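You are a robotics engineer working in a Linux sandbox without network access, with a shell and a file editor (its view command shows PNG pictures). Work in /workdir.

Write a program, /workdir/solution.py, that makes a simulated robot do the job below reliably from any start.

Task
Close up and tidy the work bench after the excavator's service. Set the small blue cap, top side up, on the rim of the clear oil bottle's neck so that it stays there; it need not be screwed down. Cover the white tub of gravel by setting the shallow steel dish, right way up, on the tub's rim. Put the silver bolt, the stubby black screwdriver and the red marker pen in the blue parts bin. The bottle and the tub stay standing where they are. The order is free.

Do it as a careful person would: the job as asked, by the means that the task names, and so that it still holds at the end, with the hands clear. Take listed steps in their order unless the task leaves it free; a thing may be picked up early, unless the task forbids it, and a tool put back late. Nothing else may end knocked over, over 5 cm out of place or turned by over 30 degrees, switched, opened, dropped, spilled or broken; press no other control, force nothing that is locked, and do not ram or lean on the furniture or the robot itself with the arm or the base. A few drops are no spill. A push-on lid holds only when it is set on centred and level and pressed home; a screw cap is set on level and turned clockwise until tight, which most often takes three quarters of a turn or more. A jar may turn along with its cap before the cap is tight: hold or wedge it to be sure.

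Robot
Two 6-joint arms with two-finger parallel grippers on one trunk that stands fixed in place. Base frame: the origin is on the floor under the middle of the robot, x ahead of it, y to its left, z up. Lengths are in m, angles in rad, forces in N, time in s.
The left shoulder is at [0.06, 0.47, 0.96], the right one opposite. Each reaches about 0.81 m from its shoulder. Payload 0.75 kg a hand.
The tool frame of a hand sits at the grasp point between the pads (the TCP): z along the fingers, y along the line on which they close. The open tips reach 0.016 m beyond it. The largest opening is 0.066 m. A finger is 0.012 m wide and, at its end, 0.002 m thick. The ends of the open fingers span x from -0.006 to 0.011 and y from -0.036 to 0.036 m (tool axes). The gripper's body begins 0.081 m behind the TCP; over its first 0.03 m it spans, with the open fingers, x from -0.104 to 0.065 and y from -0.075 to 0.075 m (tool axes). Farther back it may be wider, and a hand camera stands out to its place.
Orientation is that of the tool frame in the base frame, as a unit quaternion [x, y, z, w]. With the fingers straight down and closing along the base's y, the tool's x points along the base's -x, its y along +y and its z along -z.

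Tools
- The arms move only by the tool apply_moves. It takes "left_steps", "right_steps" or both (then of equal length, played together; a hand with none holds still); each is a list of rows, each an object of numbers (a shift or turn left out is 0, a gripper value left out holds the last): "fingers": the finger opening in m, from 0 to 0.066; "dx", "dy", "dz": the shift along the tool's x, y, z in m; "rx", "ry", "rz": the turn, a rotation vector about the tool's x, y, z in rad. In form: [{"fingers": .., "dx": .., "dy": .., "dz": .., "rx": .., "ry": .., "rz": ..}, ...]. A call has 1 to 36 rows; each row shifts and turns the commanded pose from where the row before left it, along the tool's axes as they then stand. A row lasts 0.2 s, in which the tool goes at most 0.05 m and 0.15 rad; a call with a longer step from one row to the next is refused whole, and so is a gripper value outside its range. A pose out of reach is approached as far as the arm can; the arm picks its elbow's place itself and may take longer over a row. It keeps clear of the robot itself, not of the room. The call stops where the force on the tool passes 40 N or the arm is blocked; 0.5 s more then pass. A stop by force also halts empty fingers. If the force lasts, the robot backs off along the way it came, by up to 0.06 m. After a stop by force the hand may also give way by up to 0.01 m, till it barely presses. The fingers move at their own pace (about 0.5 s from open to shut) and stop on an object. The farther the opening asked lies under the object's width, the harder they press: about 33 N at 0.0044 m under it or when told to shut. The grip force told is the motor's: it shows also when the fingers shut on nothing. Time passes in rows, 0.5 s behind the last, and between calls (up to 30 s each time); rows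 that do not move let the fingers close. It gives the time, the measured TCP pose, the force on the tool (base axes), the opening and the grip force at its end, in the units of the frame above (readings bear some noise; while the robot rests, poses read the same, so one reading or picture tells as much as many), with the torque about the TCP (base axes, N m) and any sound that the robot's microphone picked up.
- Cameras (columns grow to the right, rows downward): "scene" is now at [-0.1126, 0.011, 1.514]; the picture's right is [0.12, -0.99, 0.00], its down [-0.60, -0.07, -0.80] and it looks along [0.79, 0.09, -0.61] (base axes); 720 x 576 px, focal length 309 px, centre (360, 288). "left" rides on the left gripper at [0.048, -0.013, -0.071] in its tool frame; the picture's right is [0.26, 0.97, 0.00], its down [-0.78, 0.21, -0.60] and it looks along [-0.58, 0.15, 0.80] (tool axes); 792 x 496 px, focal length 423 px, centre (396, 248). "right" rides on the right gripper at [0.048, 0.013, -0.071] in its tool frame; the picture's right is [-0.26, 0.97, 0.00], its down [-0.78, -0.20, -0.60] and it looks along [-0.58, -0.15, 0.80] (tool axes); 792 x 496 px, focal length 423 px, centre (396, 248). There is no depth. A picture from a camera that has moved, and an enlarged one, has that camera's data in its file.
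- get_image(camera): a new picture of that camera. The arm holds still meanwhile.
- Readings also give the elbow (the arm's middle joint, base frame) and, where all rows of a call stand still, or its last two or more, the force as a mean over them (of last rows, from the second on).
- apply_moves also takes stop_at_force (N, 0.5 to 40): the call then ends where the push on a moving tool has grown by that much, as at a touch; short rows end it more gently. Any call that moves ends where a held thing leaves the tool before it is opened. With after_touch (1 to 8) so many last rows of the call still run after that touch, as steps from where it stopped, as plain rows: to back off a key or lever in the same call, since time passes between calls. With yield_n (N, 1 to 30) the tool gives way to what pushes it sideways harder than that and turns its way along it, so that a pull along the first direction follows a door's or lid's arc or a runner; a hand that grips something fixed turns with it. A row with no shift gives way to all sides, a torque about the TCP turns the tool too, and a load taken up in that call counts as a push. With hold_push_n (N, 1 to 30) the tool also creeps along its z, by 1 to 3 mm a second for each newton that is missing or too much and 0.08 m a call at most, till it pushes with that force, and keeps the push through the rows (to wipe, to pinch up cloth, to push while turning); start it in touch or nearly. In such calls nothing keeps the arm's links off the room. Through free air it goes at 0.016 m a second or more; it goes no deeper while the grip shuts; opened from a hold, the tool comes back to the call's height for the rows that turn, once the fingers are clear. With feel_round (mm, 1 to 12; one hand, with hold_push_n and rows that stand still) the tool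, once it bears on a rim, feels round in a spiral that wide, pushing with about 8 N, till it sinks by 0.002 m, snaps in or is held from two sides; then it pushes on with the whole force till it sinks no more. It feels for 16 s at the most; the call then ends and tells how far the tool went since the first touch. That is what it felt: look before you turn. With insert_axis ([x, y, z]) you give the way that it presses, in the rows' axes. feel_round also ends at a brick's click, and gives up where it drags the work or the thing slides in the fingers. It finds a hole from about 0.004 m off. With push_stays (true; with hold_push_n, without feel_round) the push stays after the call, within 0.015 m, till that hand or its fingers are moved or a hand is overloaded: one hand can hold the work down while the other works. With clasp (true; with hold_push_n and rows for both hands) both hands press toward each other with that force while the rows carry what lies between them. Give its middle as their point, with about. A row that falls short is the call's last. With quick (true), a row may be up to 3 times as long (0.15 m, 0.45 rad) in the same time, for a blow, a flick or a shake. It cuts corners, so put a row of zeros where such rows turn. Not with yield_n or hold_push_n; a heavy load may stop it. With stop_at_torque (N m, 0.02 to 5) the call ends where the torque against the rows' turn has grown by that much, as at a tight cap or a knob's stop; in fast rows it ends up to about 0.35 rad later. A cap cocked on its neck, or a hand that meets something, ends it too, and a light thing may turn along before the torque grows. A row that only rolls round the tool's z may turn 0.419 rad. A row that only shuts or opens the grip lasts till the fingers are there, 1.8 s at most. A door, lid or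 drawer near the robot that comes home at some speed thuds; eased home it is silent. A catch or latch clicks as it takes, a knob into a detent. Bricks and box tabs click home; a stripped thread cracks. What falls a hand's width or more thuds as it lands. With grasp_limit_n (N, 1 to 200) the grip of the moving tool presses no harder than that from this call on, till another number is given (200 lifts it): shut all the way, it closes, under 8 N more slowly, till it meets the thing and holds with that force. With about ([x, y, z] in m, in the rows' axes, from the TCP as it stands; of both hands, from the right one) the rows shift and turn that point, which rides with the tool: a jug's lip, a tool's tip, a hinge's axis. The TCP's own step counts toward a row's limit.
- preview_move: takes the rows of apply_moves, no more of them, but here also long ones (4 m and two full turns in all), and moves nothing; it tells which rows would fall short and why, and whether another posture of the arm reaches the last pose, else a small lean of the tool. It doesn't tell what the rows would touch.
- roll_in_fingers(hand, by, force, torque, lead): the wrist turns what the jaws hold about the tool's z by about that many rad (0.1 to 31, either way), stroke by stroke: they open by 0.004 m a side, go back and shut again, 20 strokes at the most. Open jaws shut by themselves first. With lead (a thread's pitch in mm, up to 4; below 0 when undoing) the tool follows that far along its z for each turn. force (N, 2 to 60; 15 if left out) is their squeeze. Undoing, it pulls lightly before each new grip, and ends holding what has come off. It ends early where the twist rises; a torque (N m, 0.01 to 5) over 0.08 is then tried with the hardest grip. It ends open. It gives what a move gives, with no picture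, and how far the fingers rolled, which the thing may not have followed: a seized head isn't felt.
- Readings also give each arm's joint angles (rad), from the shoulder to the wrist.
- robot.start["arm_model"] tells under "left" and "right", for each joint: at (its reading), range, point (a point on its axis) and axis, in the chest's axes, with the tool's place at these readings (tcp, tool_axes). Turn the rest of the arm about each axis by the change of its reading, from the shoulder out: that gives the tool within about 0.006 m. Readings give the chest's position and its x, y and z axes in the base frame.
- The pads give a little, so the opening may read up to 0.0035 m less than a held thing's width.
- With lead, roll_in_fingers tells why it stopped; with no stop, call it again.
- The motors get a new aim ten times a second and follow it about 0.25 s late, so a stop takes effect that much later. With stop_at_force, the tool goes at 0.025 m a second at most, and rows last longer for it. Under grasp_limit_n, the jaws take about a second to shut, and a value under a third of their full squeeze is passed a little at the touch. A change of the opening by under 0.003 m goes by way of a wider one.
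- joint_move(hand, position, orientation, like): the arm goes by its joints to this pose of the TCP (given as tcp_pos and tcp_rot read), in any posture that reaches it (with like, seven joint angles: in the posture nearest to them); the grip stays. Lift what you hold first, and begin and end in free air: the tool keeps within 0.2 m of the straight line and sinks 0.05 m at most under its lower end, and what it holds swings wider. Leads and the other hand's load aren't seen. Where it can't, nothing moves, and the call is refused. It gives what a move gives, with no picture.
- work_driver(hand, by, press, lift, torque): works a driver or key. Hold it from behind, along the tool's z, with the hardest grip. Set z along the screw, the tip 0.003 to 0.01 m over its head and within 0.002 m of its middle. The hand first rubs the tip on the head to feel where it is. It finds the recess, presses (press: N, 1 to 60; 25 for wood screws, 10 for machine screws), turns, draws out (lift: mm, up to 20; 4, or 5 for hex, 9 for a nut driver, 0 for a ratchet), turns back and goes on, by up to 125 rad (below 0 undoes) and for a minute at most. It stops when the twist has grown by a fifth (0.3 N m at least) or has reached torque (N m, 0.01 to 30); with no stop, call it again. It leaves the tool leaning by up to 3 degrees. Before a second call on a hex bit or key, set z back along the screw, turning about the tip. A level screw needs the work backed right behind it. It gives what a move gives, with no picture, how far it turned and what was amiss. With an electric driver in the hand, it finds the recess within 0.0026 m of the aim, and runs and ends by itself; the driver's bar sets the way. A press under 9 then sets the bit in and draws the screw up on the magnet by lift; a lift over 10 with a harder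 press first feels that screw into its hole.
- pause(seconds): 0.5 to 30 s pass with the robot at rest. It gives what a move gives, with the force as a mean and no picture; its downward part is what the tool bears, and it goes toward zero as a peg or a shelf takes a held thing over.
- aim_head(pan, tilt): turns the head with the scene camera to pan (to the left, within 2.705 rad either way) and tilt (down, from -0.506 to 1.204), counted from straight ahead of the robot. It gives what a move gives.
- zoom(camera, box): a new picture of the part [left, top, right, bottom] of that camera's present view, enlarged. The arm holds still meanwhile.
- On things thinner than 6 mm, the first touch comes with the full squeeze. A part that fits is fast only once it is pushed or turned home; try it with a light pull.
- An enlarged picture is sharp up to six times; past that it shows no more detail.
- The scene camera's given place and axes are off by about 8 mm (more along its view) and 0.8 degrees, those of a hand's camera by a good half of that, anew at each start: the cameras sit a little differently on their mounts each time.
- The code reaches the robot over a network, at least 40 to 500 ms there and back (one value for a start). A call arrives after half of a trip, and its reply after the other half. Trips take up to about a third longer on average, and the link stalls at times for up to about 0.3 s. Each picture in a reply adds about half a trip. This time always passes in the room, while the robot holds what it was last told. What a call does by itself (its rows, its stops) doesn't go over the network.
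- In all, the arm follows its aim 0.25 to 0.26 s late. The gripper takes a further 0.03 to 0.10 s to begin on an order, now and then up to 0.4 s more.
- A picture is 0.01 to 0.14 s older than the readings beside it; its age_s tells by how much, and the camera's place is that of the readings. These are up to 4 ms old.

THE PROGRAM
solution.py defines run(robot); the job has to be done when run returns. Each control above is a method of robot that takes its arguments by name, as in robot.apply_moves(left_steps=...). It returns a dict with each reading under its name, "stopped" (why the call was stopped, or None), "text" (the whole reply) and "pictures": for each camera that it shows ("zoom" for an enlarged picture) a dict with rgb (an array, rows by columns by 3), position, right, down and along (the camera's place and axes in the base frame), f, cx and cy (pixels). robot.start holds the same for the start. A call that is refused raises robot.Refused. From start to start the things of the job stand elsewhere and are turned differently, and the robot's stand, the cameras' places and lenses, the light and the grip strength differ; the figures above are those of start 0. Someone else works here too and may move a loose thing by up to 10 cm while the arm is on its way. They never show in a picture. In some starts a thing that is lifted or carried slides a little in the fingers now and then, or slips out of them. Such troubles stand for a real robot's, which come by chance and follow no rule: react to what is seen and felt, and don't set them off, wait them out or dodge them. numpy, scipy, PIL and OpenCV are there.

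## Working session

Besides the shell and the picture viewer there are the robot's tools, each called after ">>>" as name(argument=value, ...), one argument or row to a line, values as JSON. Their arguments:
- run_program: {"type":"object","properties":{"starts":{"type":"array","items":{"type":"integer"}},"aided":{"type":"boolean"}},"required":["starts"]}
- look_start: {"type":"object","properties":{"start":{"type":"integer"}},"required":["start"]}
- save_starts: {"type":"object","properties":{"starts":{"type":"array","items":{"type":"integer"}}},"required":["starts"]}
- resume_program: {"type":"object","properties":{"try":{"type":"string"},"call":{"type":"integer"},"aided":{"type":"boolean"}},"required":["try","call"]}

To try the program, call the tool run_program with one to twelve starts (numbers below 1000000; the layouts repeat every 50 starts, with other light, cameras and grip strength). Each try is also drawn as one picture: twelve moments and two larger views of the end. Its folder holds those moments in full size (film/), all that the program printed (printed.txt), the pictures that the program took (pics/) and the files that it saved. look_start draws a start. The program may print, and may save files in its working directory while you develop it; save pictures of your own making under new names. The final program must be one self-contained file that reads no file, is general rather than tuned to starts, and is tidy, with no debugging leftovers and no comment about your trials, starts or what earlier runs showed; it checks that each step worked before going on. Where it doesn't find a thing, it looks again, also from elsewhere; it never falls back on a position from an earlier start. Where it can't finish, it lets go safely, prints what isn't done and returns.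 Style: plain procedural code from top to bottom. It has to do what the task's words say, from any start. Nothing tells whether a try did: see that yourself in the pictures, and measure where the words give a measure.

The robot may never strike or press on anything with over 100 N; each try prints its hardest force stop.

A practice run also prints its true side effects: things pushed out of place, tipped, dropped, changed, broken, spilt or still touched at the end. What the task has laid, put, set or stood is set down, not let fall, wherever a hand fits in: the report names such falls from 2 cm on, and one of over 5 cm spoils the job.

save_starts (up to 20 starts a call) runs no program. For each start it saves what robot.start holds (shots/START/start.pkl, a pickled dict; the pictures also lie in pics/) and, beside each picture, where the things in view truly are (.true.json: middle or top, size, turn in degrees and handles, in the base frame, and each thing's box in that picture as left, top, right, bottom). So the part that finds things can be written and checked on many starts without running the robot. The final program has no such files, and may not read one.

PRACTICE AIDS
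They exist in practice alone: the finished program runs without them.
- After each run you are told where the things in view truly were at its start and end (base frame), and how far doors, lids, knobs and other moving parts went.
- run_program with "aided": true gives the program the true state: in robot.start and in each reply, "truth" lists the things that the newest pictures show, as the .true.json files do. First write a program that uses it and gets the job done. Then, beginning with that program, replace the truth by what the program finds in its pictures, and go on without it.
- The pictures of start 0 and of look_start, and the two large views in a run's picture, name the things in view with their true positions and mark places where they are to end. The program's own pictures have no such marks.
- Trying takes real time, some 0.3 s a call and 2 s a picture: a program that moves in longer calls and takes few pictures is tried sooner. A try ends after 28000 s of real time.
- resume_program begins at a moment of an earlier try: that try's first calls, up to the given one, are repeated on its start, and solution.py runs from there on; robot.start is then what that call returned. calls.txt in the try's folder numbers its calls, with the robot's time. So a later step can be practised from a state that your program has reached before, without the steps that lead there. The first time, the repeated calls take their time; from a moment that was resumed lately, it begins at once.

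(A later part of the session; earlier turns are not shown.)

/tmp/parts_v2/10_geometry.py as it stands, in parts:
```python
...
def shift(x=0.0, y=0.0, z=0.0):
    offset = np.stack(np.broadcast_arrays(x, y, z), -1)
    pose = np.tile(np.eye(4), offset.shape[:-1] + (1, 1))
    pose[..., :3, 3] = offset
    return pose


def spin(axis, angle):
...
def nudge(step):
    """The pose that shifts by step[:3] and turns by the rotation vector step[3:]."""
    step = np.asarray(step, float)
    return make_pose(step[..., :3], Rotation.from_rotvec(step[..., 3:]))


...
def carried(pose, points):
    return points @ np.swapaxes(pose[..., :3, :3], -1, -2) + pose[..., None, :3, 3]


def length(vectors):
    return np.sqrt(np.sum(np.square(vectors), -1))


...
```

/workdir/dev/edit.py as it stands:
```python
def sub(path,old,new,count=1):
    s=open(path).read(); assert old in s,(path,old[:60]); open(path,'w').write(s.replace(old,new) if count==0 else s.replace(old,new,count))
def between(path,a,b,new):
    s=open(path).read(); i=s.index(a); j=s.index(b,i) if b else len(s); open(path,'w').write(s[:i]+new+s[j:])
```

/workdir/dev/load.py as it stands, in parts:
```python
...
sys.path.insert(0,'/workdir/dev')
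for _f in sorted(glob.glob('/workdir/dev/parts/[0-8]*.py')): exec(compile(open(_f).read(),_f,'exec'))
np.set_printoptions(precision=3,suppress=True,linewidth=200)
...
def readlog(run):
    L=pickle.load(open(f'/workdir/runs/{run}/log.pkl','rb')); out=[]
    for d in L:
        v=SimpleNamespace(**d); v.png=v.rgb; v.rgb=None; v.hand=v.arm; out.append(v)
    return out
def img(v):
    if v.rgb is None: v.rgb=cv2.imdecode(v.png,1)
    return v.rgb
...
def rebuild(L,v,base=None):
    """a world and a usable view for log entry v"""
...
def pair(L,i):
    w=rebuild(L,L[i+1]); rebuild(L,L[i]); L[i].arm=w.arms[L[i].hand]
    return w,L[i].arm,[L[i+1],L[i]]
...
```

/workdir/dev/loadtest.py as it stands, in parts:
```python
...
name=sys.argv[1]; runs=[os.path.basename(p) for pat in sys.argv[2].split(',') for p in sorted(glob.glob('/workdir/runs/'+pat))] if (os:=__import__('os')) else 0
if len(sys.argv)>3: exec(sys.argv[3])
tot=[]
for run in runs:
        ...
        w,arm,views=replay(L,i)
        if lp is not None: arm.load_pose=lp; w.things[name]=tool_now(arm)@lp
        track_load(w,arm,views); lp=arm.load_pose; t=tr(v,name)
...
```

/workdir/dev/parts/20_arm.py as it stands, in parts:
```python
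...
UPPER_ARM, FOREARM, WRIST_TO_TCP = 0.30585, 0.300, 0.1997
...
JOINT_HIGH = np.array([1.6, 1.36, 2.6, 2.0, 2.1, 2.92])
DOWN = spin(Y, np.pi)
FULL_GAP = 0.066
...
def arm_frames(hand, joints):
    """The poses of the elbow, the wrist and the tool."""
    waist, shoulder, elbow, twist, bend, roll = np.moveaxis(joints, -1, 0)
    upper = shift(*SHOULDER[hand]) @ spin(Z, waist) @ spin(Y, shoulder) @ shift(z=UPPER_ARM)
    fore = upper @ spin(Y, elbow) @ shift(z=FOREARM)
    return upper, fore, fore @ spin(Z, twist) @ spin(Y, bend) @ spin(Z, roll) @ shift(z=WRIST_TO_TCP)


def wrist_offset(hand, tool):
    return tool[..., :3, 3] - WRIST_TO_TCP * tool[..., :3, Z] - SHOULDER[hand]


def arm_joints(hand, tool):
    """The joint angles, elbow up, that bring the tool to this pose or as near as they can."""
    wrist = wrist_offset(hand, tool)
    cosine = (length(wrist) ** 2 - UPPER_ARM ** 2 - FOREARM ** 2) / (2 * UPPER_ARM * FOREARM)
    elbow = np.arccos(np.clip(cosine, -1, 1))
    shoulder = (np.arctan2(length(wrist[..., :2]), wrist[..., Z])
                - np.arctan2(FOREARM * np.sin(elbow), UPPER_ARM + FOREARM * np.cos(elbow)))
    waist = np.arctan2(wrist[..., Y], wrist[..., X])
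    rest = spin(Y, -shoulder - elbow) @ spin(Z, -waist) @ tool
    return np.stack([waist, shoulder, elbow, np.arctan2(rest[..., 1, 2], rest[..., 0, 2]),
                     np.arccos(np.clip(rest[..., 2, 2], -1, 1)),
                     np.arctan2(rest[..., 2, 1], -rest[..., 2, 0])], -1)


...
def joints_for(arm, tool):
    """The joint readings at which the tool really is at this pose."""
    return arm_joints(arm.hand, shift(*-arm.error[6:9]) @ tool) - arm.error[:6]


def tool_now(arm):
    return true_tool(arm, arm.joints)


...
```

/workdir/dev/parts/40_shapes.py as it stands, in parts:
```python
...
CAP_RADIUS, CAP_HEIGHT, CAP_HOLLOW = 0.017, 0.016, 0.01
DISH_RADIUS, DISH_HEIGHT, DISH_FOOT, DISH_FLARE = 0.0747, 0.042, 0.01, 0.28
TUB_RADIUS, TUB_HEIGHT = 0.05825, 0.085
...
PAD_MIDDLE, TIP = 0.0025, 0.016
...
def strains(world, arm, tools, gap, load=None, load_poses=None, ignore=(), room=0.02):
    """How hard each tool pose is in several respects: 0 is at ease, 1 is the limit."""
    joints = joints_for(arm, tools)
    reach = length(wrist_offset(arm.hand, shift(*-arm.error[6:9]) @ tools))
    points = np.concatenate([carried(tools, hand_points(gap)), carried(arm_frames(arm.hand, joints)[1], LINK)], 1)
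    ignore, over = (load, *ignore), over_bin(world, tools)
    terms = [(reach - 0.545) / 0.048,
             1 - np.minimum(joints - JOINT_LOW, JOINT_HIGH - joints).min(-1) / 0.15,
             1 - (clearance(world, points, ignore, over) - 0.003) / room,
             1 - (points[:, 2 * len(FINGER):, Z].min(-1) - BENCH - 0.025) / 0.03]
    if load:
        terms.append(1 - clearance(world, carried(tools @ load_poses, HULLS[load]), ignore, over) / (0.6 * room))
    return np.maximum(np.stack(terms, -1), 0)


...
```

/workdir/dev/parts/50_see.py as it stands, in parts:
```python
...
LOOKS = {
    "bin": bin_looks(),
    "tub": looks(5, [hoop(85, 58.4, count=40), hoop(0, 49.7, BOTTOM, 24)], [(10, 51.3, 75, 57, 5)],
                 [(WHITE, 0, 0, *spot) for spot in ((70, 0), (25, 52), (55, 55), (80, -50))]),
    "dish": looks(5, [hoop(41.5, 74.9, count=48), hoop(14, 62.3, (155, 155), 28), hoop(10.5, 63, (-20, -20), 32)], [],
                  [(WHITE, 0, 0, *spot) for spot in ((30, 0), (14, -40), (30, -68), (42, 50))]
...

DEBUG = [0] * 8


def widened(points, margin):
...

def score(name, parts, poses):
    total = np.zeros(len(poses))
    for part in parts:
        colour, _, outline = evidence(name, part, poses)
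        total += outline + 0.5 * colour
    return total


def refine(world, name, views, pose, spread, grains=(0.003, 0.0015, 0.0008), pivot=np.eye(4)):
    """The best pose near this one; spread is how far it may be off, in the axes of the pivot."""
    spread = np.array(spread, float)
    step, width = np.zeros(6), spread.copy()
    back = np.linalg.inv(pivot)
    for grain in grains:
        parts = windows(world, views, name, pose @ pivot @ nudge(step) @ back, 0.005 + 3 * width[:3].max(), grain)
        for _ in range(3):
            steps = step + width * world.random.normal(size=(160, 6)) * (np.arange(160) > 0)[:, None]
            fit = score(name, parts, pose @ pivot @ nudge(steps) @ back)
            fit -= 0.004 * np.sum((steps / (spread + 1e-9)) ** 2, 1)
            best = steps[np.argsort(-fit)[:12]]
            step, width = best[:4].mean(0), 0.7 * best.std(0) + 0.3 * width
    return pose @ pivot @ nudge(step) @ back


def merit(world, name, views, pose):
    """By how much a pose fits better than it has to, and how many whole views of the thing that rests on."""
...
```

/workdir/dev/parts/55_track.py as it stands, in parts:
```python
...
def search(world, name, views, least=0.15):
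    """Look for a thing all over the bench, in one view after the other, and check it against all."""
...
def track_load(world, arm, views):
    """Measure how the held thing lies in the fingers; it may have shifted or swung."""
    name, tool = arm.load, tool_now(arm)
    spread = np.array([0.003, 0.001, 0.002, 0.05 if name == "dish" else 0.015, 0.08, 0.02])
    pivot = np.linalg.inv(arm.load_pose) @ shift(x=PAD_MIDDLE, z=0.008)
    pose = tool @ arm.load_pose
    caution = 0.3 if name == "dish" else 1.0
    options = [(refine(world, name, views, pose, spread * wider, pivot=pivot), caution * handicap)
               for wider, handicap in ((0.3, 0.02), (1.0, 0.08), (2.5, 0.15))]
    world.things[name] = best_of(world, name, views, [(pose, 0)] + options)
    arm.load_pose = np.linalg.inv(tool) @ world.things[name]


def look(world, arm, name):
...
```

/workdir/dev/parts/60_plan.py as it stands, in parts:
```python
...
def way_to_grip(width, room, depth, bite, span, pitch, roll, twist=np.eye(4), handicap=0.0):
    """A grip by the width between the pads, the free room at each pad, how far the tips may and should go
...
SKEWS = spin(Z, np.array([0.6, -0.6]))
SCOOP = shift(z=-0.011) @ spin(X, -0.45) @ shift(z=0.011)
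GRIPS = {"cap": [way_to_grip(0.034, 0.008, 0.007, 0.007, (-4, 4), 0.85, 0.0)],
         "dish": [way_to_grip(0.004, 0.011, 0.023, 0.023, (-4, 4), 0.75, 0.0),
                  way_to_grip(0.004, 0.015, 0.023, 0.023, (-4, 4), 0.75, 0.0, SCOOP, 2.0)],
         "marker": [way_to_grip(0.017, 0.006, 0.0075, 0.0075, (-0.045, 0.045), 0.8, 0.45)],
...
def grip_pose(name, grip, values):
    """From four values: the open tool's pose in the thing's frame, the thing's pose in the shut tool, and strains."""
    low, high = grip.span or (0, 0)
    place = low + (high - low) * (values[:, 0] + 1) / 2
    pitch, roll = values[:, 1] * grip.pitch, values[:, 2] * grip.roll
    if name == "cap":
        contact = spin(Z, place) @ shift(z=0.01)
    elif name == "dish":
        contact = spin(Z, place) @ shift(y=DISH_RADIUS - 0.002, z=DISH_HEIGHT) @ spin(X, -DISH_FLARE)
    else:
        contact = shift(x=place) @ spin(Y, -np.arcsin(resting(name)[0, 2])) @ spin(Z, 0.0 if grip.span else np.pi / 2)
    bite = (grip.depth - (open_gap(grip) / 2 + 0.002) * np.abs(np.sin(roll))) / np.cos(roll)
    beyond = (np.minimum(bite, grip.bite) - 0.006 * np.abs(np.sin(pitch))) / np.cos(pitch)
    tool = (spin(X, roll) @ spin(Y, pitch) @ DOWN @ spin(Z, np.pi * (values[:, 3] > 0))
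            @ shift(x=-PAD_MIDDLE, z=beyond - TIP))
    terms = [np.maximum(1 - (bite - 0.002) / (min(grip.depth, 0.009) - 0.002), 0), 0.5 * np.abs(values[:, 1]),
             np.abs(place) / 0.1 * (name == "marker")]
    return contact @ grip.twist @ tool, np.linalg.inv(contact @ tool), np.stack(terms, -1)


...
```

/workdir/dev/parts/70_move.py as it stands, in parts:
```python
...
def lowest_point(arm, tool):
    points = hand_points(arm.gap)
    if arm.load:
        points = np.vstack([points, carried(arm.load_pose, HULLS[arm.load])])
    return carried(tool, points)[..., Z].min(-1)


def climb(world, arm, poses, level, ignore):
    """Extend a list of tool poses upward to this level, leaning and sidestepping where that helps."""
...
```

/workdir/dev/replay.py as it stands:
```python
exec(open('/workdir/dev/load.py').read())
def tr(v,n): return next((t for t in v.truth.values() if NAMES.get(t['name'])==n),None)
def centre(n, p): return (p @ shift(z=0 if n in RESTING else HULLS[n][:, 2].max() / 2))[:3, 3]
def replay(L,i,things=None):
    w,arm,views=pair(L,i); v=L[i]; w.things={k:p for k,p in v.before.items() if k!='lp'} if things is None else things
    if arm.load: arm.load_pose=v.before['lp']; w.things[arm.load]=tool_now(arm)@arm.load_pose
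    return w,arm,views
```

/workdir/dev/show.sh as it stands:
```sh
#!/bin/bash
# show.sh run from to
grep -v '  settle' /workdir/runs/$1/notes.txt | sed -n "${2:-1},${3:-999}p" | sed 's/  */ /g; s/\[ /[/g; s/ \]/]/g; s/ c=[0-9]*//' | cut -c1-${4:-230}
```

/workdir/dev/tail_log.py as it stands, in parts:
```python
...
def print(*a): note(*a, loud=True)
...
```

View /tmp/m.png

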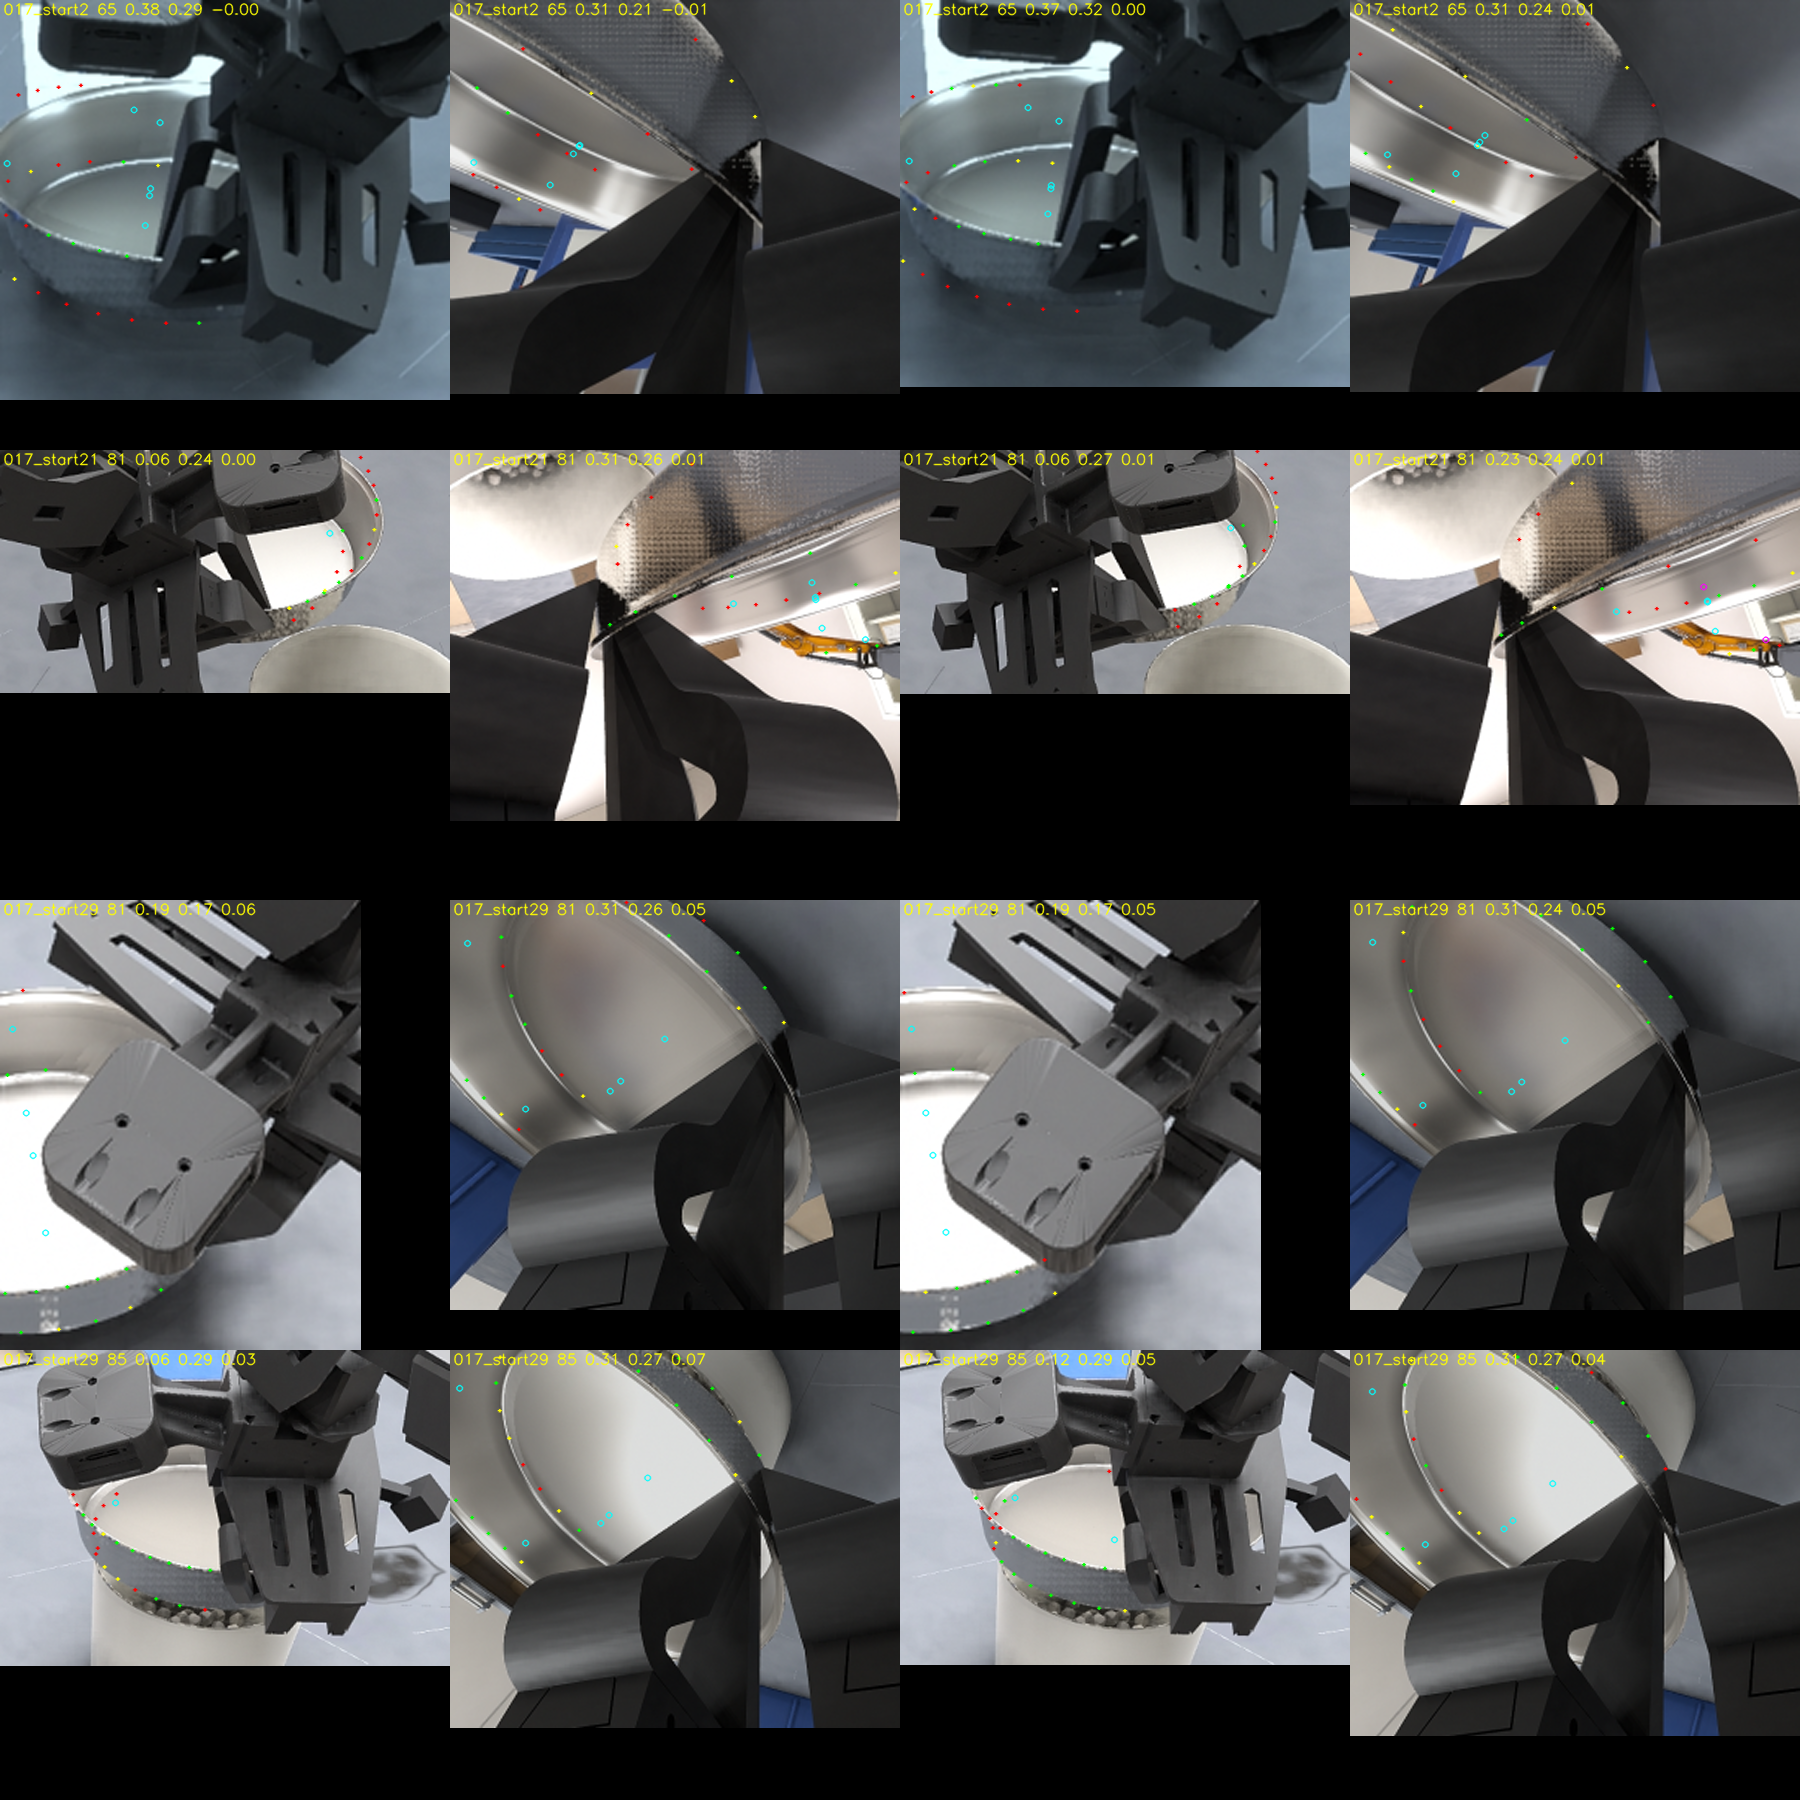

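```bash
cd /workdir/dev; cat > /tmp/d3.py <<'EOF'
exec(open('/workdir/dev/replay.py').read())
import os
np.set_printoptions(precision=1)
for run in [os.path.basename(p) for p in sorted(glob.glob('/workdir/runs/01[6-9]*'))]:
    L=readlog(run); lp0=None
    for i in range(len(L)-1):
        v=L[i]
        if v.tag in('survey','stock') or not v.hand or L[i+1].hand: continue
        a=SimpleNamespace(hand=v.hand,**v.arms[v.hand]); t=tr(v,'dish')
        if a.load!='dish':
            lp0=None
            if v.tag=='dish': ref=centre('dish',v.things['dish'])-t['centre']
            continue
        tool=tool_now(a)
        if lp0 is None:
            lp0=v.before['lp']; inv=np.linalg.inv(lp0); tc=inv[:3,3]; rad=np.r_[tc[:2],0]/length(tc[:2]); tan=np.cross([0,0,1],rad)
            print(); print(run,'pitch %.0f'%np.degrees(np.arcsin(inv[:3,2]@tan)),'ysign',np.sign(inv[:3,1]@rad),'gap %.1f'%(a.gap*1000),end=' ')
        d=carried(np.linalg.inv(tool@lp0),(t['centre']+ref)[None])[0]-[0,0,0.021]
        print('|',np.array([d@rad,d@tan,d[2]])*1000,t['tilt'],end=' ')
EOF
python /tmp/d3.py
```

```text
016_start13 pitch 33 ysign -1.0 gap 4.0 | [ 1.   4.1 -5.8] 6 
016_start13 pitch 33 ysign -1.0 gap 3.9 | [-0.7  5.7 -3.2] 5 | [-2.4  6.1 -4.4] 9 | [-2.1  6.1 -4.3] 3 
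016_start19 pitch -36 ysign -1.0 gap 2.4 | [ 0.3  1.1 -2.3] 4 | [-0.5 -1.4 -3.4] 13 | [-0.7 -1.4 -3.9] 1 
016_start4 pitch -37 ysign -1.0 gap 4.8 | [ 1.3 -4.9 -7.2] 6 | [ 2.3 -3.9 -9.9] 4 | [  2.4  -4.3 -11.5] 1 
016_start9 pitch -1 ysign 1.0 gap 3.5 | [ 2.7  3.9 -5.1] 5 | [ 3.1  3.5 -6. ] 6 | [ 3.9  3.4 -6.6] 1 | [ 3.4  3.6 -5.9] 1 
017_start17 pitch -38 ysign -1.0 gap 3.9 | [-0.7 -6.4 -3.6] 4 | [-0.9 -6.2 -4.8] 10 | [-1.4 -5.8 -6. ] 14 | [-1.3 -5.9 -5.6] 2 
017_start19 pitch -36 ysign -1.0 gap 2.9 | [ 0.3  0.8 -2.7] 5 | [-1.4 -3.  -3.4] 14 | [-0.9 -3.9 -4.1] 1 
017_start2 pitch -31 ysign 1.0 gap 4.4 | [  1.5  -1.5 -11.4] 10 | [  0.4  -0.6 -11.7] 4 | [  1.   -2.  -12.4] 5 | [  1.7  -1.8 -11.7] 2 
017_start21 pitch 41 ysign -1.0 gap 3.3 | [ 1.3  4.  -8.2] 6 | [  4.1   3.8 -10.6] 4 | [  5.4   4.7 -10.9] 3 | [  4.6   4.2 -10.3] 7 | [  4.7   4.  -10.3] 3 
017_start28 pitch 31 ysign -1.0 gap 4.4 | [ 1.4  6.6 -3.8] 3 | [ 2.6  5.3 -2.9] 1 
017_start28 pitch -24 ysign -1.0 gap 2.5 | [ 3.2 -2.6 -2.8] 5 | [ 4.4 -2.1 -3.9] 13 | [ 5.4 -0.7 -3.4] 2 
017_start29 pitch 34 ysign 1.0 gap 3.3 | [ 0.7  5.6 -7.5] 7 | [ 0.9  5.4 -7.9] 4 | [ 0.7  6.  -8.3] 1 
017_start29 pitch -0 ysign 1.0 gap 2.6 | [ 0.1 -4.7 -4. ] 5 | [-0.4 -5.8 -4.1] 3 | [-0.9 -6.3 -4.5] 1 
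017_start29 pitch 1 ysign -1.0 gap 2.7 | [ 1.2 -1.4 -5. ] 12 | [ 0.6 -2.3 -5.2] 1 
```

```bash
cd /workdir/dev; cat > /tmp/e5.py <<'EOF'
import sys; sys.path.insert(0,'/workdir/dev')
from edit import *
P='/workdir/dev/parts/'
sub(P+'50_see.py','def score(name, parts, poses):','def score(name, parts, poses, colour_weight=0.5):')
sub(P+'50_see.py','total += outline + 0.5 * colour\n    return total','total += outline + colour_weight * colour\n    return total')
sub(P+'50_see.py','fit = score(name, parts, pose @ pivot @ nudge(steps) @ back)','fit = score(name, parts, pose @ pivot @ nudge(steps) @ back, CW)')
sub(P+'50_see.py','DEBUG = [0] * 8','DEBUG = [0] * 8\nCW = 0.5\nDS = [0.003, 0.001, 0.002, 0.05, 0.08, 0.02]')
sub(P+'55_track.py','''    spread = np.array([0.003, 0.001, 0.002, 0.05 if name == "dish" else 0.015, 0.08, 0.02])''','''    spread = np.array(DS if name == "dish" else [0.003, 0.001, 0.002, 0.015, 0.08, 0.02])''')
sub('/workdir/dev/loadtest.py','''        if lp is not None: arm''','''        if lp is None and DROOP:
            lp=arm.load_pose; inv=np.linalg.inv(lp); tc=carried(inv,np.array([[PAD_MIDDLE,0,0.008]]))[0]; A=shift(*tc)@spin(Z,np.arctan2(tc[1],tc[0]))
            lp=lp@A@spin(Y,-DROOP)@np.linalg.inv(A)
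        if lp is not None: arm''')
sub('/workdir/dev/loadtest.py','if len(sys.argv)>3','DROOP=0\nif len(sys.argv)>3')
EOF
python /tmp/e5.py; t(){ echo "$1: $(python loadtest.py dish '01[67]*' "$1" | tail -1)"; }; (t 'DS[5]=0.05'; t 'DS[5]=0.05;CW=0.1'; t 'DS[:]=[.002,.001,.0015,.04,.05,.05];CW=0.1;DROOP=.07') > /tmp/l1.txt & (t 'DS[5]=0.05;DROOP=.07'; t 'DS[5]=0.05;CW=0;DROOP=.07';  t 'DS[:]=[1e-5]*6;DROOP=.07'); wait; cat /tmp/l1.txt
```

```text
DS[5]=0.05;DROOP=.07: mean [4.8 6.2] n>6 [12 11] 43
DS[5]=0.05;CW=0;DROOP=.07: mean [4.8 2.2] n>6 [12  0] 43
DS[:]=[1e-5]*6;DROOP=.07: mean [4.8 5.6] n>6 [12 22] 43
DS[5]=0.05: mean [4.8 4.9] n>6 [12 12] 43
DS[5]=0.05;CW=0.1: mean [4.8 2.4] n>6 [12  1] 43
DS[:]=[.002,.001,.0015,.04,.05,.05];CW=0.1;DROOP=.07: mean [4.8 2.4] n>6 [12  0] 43
```

```bash
cd /workdir/dev; t(){ echo "$1 $2: $(python loadtest.py $1 '01[67]*' "$2" | tail -1)"; }; (for n in cap marker; do t $n 'CW=0.5'; t $n 'CW=0';  t $n 'CW=0.15'; done; t dish 'DS[5]=0.05;CW=0') > /tmp/l1.txt & (for n in bolt screwdriver; do t $n 'CW=0.5'; t $n 'CW=0';  t $n 'CW=0.15'; done); wait; cat /tmp/l1.txt
```

```text
bolt CW=0.5: mean [5.3 4.4] n>6 [11  8] 36
bolt CW=0: mean [5.3 3. ] n>6 [11  3] 36
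bolt CW=0.15: mean [5.3 3. ] n>6 [11  3] 36
screwdriver CW=0.5: mean [2.  2.1] n>6 [0 0] 41
screwdriver CW=0: mean [2.  1.9] n>6 [0 0] 41
screwdriver CW=0.15: mean [2.  1.9] n>6 [0 0] 41
cap CW=0.5: mean [1.8 1.7] n>6 [3 2] 54
cap CW=0: mean [1.8 1.6] n>6 [3 2] 54
cap CW=0.15: mean [1.8 1.7] n>6 [3 1] 54
marker CW=0.5: mean [1.9 1.8] n>6 [0 0] 35
marker CW=0: mean [1.9 1.9] n>6 [0 0] 35
marker CW=0.15: mean [1.9 1.9] n>6 [0 0] 35
dish DS[5]=0.05;CW=0: mean [4.8 2.5] n>6 [12  1] 43
```

```bash
cd /workdir/dev; python loadtest.py cap '01[67]*' 'CW=0.1' > /tmp/l1.txt &  python loadtest.py bolt '01[67]*' 'CW=0.1'; wait; cat /tmp/l1.txt
```

```text
start13 49:4>4 51:3>3 53:4>3 ||
start19
_start4 63:3>3 65:2>2 67:3>4 ||
_start9 51:1>1 53:1>1 55:1>0 || 65:2>2 67:2>2 69:6>3 71:6>3 73:13>3 75:14>2 77:12>2 ||
start17 99:2>2 101:3>2 103:16>4 105:17>4 107:16>3 ||
start19 103:2>2 105:3>3 107:3>3 ||
_start2 97:2>2 99:3>3 101:2>2 ||
start21 65:2>2 67:6>5 69:4>16 ||
start28 49:1>1 51:8>7 53:8>8 ||
start29 53:2>2 55:7>6 57:5>4 ||
mean [5.3 3.4] n>6 [11  4] 36
start13 93:0>1(0/0) 95:2>3(41/41) 97:3>3(0/1) 99:3>3(1/0) ||
start19 63:1>0(4/1) 65:1>1(2/2) 67:2>2(1/5) 69:3>3(1/6) ||
_start4 91:1>1(0/0) 93:1>1(3/3) 95:1>0(1/0) 97:1>1(0/1) ||
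_start9 103:1>1(1/0) 105:1>1(27/27) 107:1>1(3/3) 109:2>1(2/2) 111:1>1(3/4) 113:1>1(1/1) || 121:0>1(23/23) 123:2>2(3/2) 125:1>1(1/2) ||
start17 133:2>1(0/1) 135:1>1(61/60) 137:1>1(8/8) 139:2>1(8/8) ||
start19 63:1>1(1/1) 65:2>1(61/61) 67:3>3(1/0) 69:2>2(2/1) || 77:2>1(21/19) 79:7>7(10/1) 81:1>1(11/9) 83:7>6(9/0) 85:7>1(12/10) 87:1>1(12/9) ||
_start2 81:2>1(1/0) 83:2>3(10/9) 85:3>3(1/2) 87:3>3(2/2) ||
start21 97:1>1(0/0) 99:1>1(25/25) 101:0>0(0/1) 103:1>1(0/0) || 111:1>1(19/21) 113:2>2(2/4) 115:1>1(2/5) ||
start28 89:1>1(0/0) 91:1>1(56/56) 93:1>2(2/2) 95:2>2(1/2) ||
start29 105:2>2(0/0) 107:1>1(24/25) 109:2>2(1/1) 111:2>1(1/1) ||
mean [1.8 1.6] n>6 [3 2] 54
```

```bash
cd /workdir/dev; cat find1.py; ./show.sh 017_start19 1 200 260 | grep -v fingers | awk -F'[[ ]' '($2>=169 && $2<=206)' | grep -v NONE | sed 's/bottle.*| cap/cap/' | cut -c1-170
```

```text
exec(open('/workdir/dev/load.py').read())
A=pickle.load(open('/workdir/dev/aligned.pkl','rb'))
for r in RUNS[int(sys.argv[1])::2]:
    w,V=survey_of(r); w.things={}; line=r[4:]; 
    for n in LOOKS:
        t0=time.time(); G=guesses(w,n,V[0],(.5,0),1); t1=time.time()
        G=[slide(w,n,V[:1],g,LOOKS[n].grain) for g in G]
        R=np.array([rating(w,n,V[:1],g) for g in G]); RA=np.array([rating(w,n,V,g) for g in G]); t2=time.time()
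        T=A[r].get(n); ok=np.array([T is not None and length(g[:2,3]-T[:2,3])<.008 and (n in ROUND or g[:3,0]@T[:3,0]>.9) for g in G])
        f=lambda m:'%5.2f/%5.2f'%(R[m,0].max(),RA[m,0].max()) if m.any() else '  -  /  -  '
        line+=f' |{n[:4]} {f(ok)} x{f(~ok)}'
        if T is not None: w.things[n]=G[int(np.flatnonzero(ok)[0])] if ok.any() else T
        if r==RUNS[0]: print(n,'%.2f %.2f'%(t1-t0,t2-t1),end='; ')
    print(line,flush=True)
[169 t=388] PLAN cap right bottle g0 cost 0.43 worst 0.50 lean 30.00
[173 t=422] look 73 tcp [582. -263. 1132.] gap 50.3 | cap 0.32/1.0 0.18/1.0 moved 0.0mm 0d err [8.5 -3.4 0.9] z 1090 tilt 20 
[177 t=426] look 75 tcp [583. -259. 1104.] gap 50.3 | cap 0.22/1.0 0.09/0.6 moved 0.0mm 0d err [8.5 -3.4 0.9] z 1090 tilt 20 
[182 t=432] look 77 tcp [581. -259. 1128.] gap 32.4 | cap 0.24/0.7 0.07/0.3 moved 1.4mm 1d err [9.4 -4.7 0.8] z 1116 tilt 19 
[185 t=439] look 79 tcp [576. -258. 1117.] gap 32.4 | cap 0.26/0.8 0.03/0.0 moved 7.3mm 11d err [12.4 -1.9 -4.8] z 1108 tilt 1 
[188 t=445] look 81 tcp [575. -259. 1127.] gap 32.4 | cap 0.26/0.7 0.02/0.3 moved 6.8mm 11d err [8.9 -4.1 0.5] z 1116 tilt 9 
[191 t=450] look 83 tcp [578. -258. 1116.] gap 32.4 | cap 0.26/0.8 0.03/0.0 moved 7.0mm 11d err [12.9 -3.4 -4.2] z 1106 tilt 0 
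[194 t=455] look 85 tcp [576. -259. 1126.] gap 32.5 | cap 0.29/0.8 -0.16/0.3 moved 1.0mm 1d err [10.8 -2.9 -4.9] z 1116 tilt 10 
[198 t=459] look 87 tcp [576. -258. 1116.] gap 32.4 | cap 0.26/0.7 0.02/0.2 moved 6.2mm 12d err [9.3 -3.8 0.1] z 1105 tilt 9 
[206 t=473] look 89 tcp [576. -260. 1159.] gap 50.6 | cap 0.22/1.0 0.32/1.0 moved 0.9mm 0d err [10. -3.8 0.] z 1086 tilt 0 
[206 t=473] PLAN bolt left bin g1 cost 17.61 worst 1.25 lean 12.00
```

```bash
cd /workdir/dev; cat > /tmp/e6.py <<'EOF'
import sys; sys.path.insert(0,'/workdir/dev')
from edit import *
P='/workdir/dev/parts/'
sub(P+'50_see.py','\nCW = 0.5\nDS = [0.003, 0.001, 0.002, 0.05, 0.08, 0.02]','')
sub(P+'50_see.py','@ back, CW)','@ back, colour_weight=0.1)')
between(P+'55_track.py','    spread = np.array(DS','    world.things[name] = best_of','''    pivot = np.linalg.inv(arm.load_pose) @ shift(x=PAD_MIDDLE, z=0.008)
    pose = tool @ arm.load_pose
    if name == "dish":
        spread, widths = [0.003, 0.001, 0.002, 0.05, 0.08, 0.05], ((0.3, 0.005), (1.0, 0.02), (2.0, 0.05))
    else:
        spread, widths = [0.003, 0.001, 0.002, 0.015, 0.08, 0.02], ((0.3, 0.02), (1.3, 0.09))
    options = [(refine(world, name, views, pose, np.multiply(spread, wider), pivot=pivot), handicap)
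               for wider, handicap in widths]
''')
EOF
python /tmp/e6.py; cat > find2.py <<'EOF'
exec(open('/workdir/dev/replay.py').read())
import os
runs=[os.path.basename(p) for p in sorted(glob.glob('/workdir/runs/'+sys.argv[1]))]
for r in runs[int(sys.argv[2])::2]:
    L=readlog(r); V=[v for v in L if v.tag=='survey']; V=V[-1:]+V[:-1] if V[0].hand else V
    w=rebuild(L,V[0]); w.things={}; w.lost=set(LOOKS); line=r[4:]; E={}
    for v in V[1:]:
        post={h:(a['joints'],a['gap']) for h,a in v.arms.items()}; img(v); v.arm=w.arms[v.hand]; v.postures=post; v.bench=None
    for n in LOOKS:
        search(w,n,V)
        if n in w.lost: line+=f' |{n[:4]} LOST'; continue
        m,s=merit(w,n,V,w.things[n]); t=tr(V[0],n); E[n]=(centre(n,w.things[n])-t['centre'])[:2]*1000 if t else np.full(2,np.nan)
        line+=f' |{n[:4]} {m/s:.2f} {merit(w,n,V[:1],w.things[n])[0]:5.2f}'
    mid=np.nanmedian(list(E.values()),0); print(line,' err',np.array([length(e-mid) for e in E.values()]).round(0),flush=True)
EOF
python find2.py '01[67]*' 0 > /tmp/l1.txt & python find2.py '01[67]*' 1; wait; cat /tmp/l1.txt;  t(){ echo "$1 $2: $(python loadtest.py $1 '01[67]*' "$2" | tail -1)"; }; (t cap 1; t dish 1) > /tmp/l1.txt & (t bolt 1; t dish DROOP=0.07); wait; cat /tmp/l1.txt
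```

```text
start19 |bin 0.28  0.31 |tub 0.39  0.35 |dish 0.25  0.23 |bott 0.24  0.23 |cap 0.28  0.36 |mark 0.29  0.28 |scre 0.24  0.32 |bolt 0.14  0.27  err [2. 1. 1. 3. 4. 4. 2. 0.]
start9 |bin 0.26  0.30 |tub 0.45  0.42 |dish 0.29  0.30 |bott 0.24  0.26 |cap 0.29  0.35 |mark 0.30  0.31 |scre 0.23  0.24 |bolt 0.18  0.23  err [3. 1. 1. 2. 1. 3. 1. 1.]
start19 |bin 0.29  0.30 |tub 0.40  0.36 |dish 0.26  0.24 |bott 0.26  0.28 |cap 0.29  0.35 |mark 0.28  0.28 |scre 0.26  0.32 |bolt 0.15  0.25  err [2. 0. 1. 2. 3. 3. 1. 0.]
start21 |bin 0.27  0.32 |tub 0.43  0.42 |dish 0.18  0.29 |bott 0.30  0.31 |cap 0.30  0.33 |mark 0.20  0.33 |scre 0.22  0.18 |bolt 0.26  0.22  err [3. 2. 1. 3. 4. 5. 2. 1.]
start29 |bin 0.27  0.31 |tub 0.41  0.49 |dish 0.20  0.26 |bott 0.19  0.25 |cap 0.24  0.03 |mark 0.27  0.22 |scre 0.24  0.30 |bolt 0.25  0.31  err [2. 2. 1. 2. 3. 5. 2. 1.]
start13 |bin 0.26  0.33 |tub 0.40  0.34 |dish 0.15  0.27 |bott 0.21  0.15 |cap 0.26  0.36 |mark 0.35  0.29 |scre 0.22  0.17 |bolt 0.27  0.25  err [2. 1. 1. 2. 4. 2. 0. 1.]
start4 |bin 0.34  0.26 |tub 0.42  0.48 |dish 0.23  0.31 |bott 0.27  0.20 |cap 0.31  0.33 |mark 0.21  0.22 |scre 0.17  0.15 |bolt 0.28  0.24  err [1. 0. 0. 1. 1. 1. 1. 0.]
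start17 |bin 0.26  0.37 |tub 0.43  0.48 |dish 0.24  0.22 |bott 0.19  0.22 |cap 0.27  0.32 |mark 0.26  0.32 |scre 0.23  0.25 |bolt 0.23  0.27  err [1. 1. 1. 2. 2. 3. 1. 1.]
start2 |bin 0.21  0.32 |tub 0.38  0.44 |dish 0.18  0.25 |bott 0.13  0.23 |cap 0.28  0.24 |mark 0.23  0.34 |scre 0.21  0.32 |bolt 0.17  0.17  err [0. 0. 1. 1. 1. 3. 0. 1.]
start28 |bin 0.29  0.19 |tub 0.40  0.45 |dish 0.20  0.26 |bott 0.24  0.28 |cap 0.26  0.34 |mark 0.30  0.32 |scre 0.24  0.25 |bolt 0.22  0.26  err [6. 2. 2. 4. 5. 5. 2. 2.]
bolt 1: mean [5.3 3. ] n>6 [11  3] 36
dish DROOP=0.07: mean [4.8 2.1] n>6 [12  0] 43
cap 1: mean [1.8 1.8] n>6 [3 3] 54
dish 1: mean [4.8 2.5] n>6 [12  1] 43
```

```bash
cd /workdir/dev; cat > /tmp/e7.py <<'EOF'
import sys; sys.path.insert(0,'/workdir/dev')
from edit import *
P='/workdir/dev/parts/'
sub(P+'40_shapes.py','0.0747, 0.042, 0.01, 0.28','0.0747, 0.042, 0.01, 0.35')
sub(P+'60_plan.py','SCOOP = shift(z=-0.011) @ spin(X, -0.45) @ shift(z=0.011)\n','')
sub(P+'60_plan.py','''way_to_grip(0.004, 0.011, 0.023, 0.023, (-4, 4), 0.75, 0.0),''','''way_to_grip(0.004, 0.011, 0.012, 0.012, (-4, 4), 0.75, 0.0),''')
sub(P+'60_plan.py','''0.015, 0.023, 0.023, (-4, 4), 0.75, 0.0, SCOOP, 2.0)''','''0.015, 0.012, 0.012, (-4, 4), 0.75, 0.0, spin(X, -0.4), 2.0)''')
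sub(P+'60_plan.py','''@ spin(X, -DISH_FLARE)''','''@ spin(X, -DISH_FLARE) @ shift(z=-0.011)''')
between(P+'20_arm.py','def arm_joints','    shoulder = (','''def arm_joints(hand, tool, least_bend=0.0):
    """The joint angles, elbow up, that bring the tool to this pose or as near as they can."""
    wrist = wrist_offset(hand, tool)
    cosine = (length(wrist) ** 2 - UPPER_ARM ** 2 - FOREARM ** 2) / (2 * UPPER_ARM * FOREARM)
    elbow = np.arccos(np.clip(cosine, -1, np.cos(least_bend)))
''')
sub(P+'20_arm.py','''    """The joint readings at which the tool really is at this pose."""
    return arm_joints(arm.hand, shift(*-arm.error[6:9]) @ tool) - arm.error[:6]''','''    """The joint readings at which the tool really is at this pose. The elbow is never stretched out."""
    return arm_joints(arm.hand, shift(*-arm.error[6:9]) @ tool, LEAST_BEND) - arm.error[:6]''')
sub(P+'20_arm.py','DOWN = spin','LEAST_BEND = 0.32\nDOWN = spin')
sub(P+'40_shapes.py','''    terms = [(reach - 0.545) / 0.048,
''','''    terms = [np.interp(reach, (0.54, 0.584, 0.593, 0.598, 1.6), (0, 1, 1.03, 1.3, 40)),
''')
EOF
python /tmp/e7.py; cat > /tmp/r1.py <<'EOF'
exec(open('/workdir/dev/replay.py').read())
np.set_printoptions(precision=2)
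def reach(arm,t): return length(wrist_offset(arm.hand, shift(*-arm.error[6:9]) @ t))
L=readlog('017_start2'); w,arm,views=pair(L,39); w.lost=set(); w.second_legs={}
print('start2',tool_now(arm)[:3,3],reach(arm,tool_now(arm)))
up=[tool_now(arm)]; climb(w,arm,up,1.2,['screwdriver'])
T=np.array(up); S=strains(w,arm,T,arm.gap,room=0.03)
for t,s in zip(T,S): print(t[:3,3],t[:3,2],'%.3f %.3f'%(lowest_point(arm,t),reach(arm,t)),s)
for r,i in (('017_start2',51),('017_start21',83),('017_start19',93)):
    L=readlog(r); w,arm,views=pair(L,i); print(r,'reach at stop %.3f'%length(wrist_offset(arm.hand,arm_frames(arm.hand,arm.joints)[2])),arm.joints,arm.error[:9]*100)
EOF
python /tmp/r1.py
```

```text
start2 [0.71 0.17 1.04] 0.5646306571428331
[0.71 0.17 1.04] [ 0.71 -0.63 -0.32] 0.984 0.565 [0.56 0.05 0.93 0.  ]
[0.71 0.16 1.05] [ 0.69 -0.63 -0.37] 1.003 0.571 [0.7  0.   0.65 0.  ]
[0.71 0.16 1.07] [ 0.71 -0.65 -0.27] 1.007 0.564 [0.54 0.03 0.54 0.  ]
[0.71 0.16 1.08] [ 0.73 -0.66 -0.18] 1.013 0.559 [0.42 0.23 0.39 0.  ]
[0.71 0.16 1.09] [ 0.73 -0.67 -0.08] 1.018 0.555 [0.34 0.2  0.24 0.  ]
[0.71 0.17 1.11] [ 0.74 -0.67 -0.03] 1.028 0.553 [0.29 0.12 0.1  0.  ]
[0.7  0.17 1.12] [ 0.74 -0.67 -0.03] 1.042 0.550 [0.22 0.1  0.12 0.  ]
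[0.69 0.18 1.14] [ 0.74 -0.67 -0.03] 1.056 0.545 [0.1  0.05 0.   0.  ]
[0.68 0.18 1.15] [ 0.74 -0.67 -0.03] 1.070 0.542 [0.05 0.11 0.   0.  ]
[0.68 0.18 1.16] [ 0.74 -0.67  0.02] 1.080 0.544 [0.09 0.06 0.   0.  ]
[0.67 0.18 1.18] [ 0.74 -0.67  0.02] 1.094 0.542 [0.05 0.12 0.   0.  ]
[0.67 0.19 1.19] [ 0.74 -0.67  0.02] 1.108 0.546 [0.13 0.05 0.   0.  ]
[0.67 0.19 1.21] [ 0.74 -0.67  0.02] 1.122 0.545 [0.11 0.1  0.   0.  ]
[0.66 0.19 1.22] [ 0.74 -0.67  0.02] 1.136 0.545 [0.1  0.13 0.   0.  ]
[0.65 0.19 1.23] [ 0.74 -0.67  0.02] 1.150 0.545 [0.11 0.15 0.   0.  ]
[0.64 0.19 1.25] [ 0.74 -0.67  0.02] 1.164 0.543 [0.07 0.06 0.   0.  ]
[0.63 0.19 1.26] [ 0.74 -0.67  0.02] 1.178 0.544 [0.1  0.05 0.   0.  ]
[0.63 0.19 1.28] [ 0.74 -0.67  0.02] 1.192 0.546 [0.13 0.03 0.   0.  ]
[0.62 0.19 1.29] [ 0.74 -0.67  0.02] 1.206 0.548 [0.18 0.   0.   0.  ]
017_start2 reach at stop 0.596 [-0.38  1.17  0.36 -0.08  0.87 -0.41] [-1.69  0.78 -0.95  5.56 -0.18 -1.28 -0.73 -0.2  -0.13]
017_start21 reach at stop 0.585 [-1.05  0.93  0.53 -0.35  0.92  1.03] [-0.71 -0.09  0.04  4.04  3.99 -4.18  0.26 -0.07 -0.32]
017_start19 reach at stop 0.606 [-0.65  1.33  0.    0.17  2.05 -1.86] [-2.72  1.2  -0.91  5.02 -8.25 -5.27 -0.61  0.33  0.13]
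```

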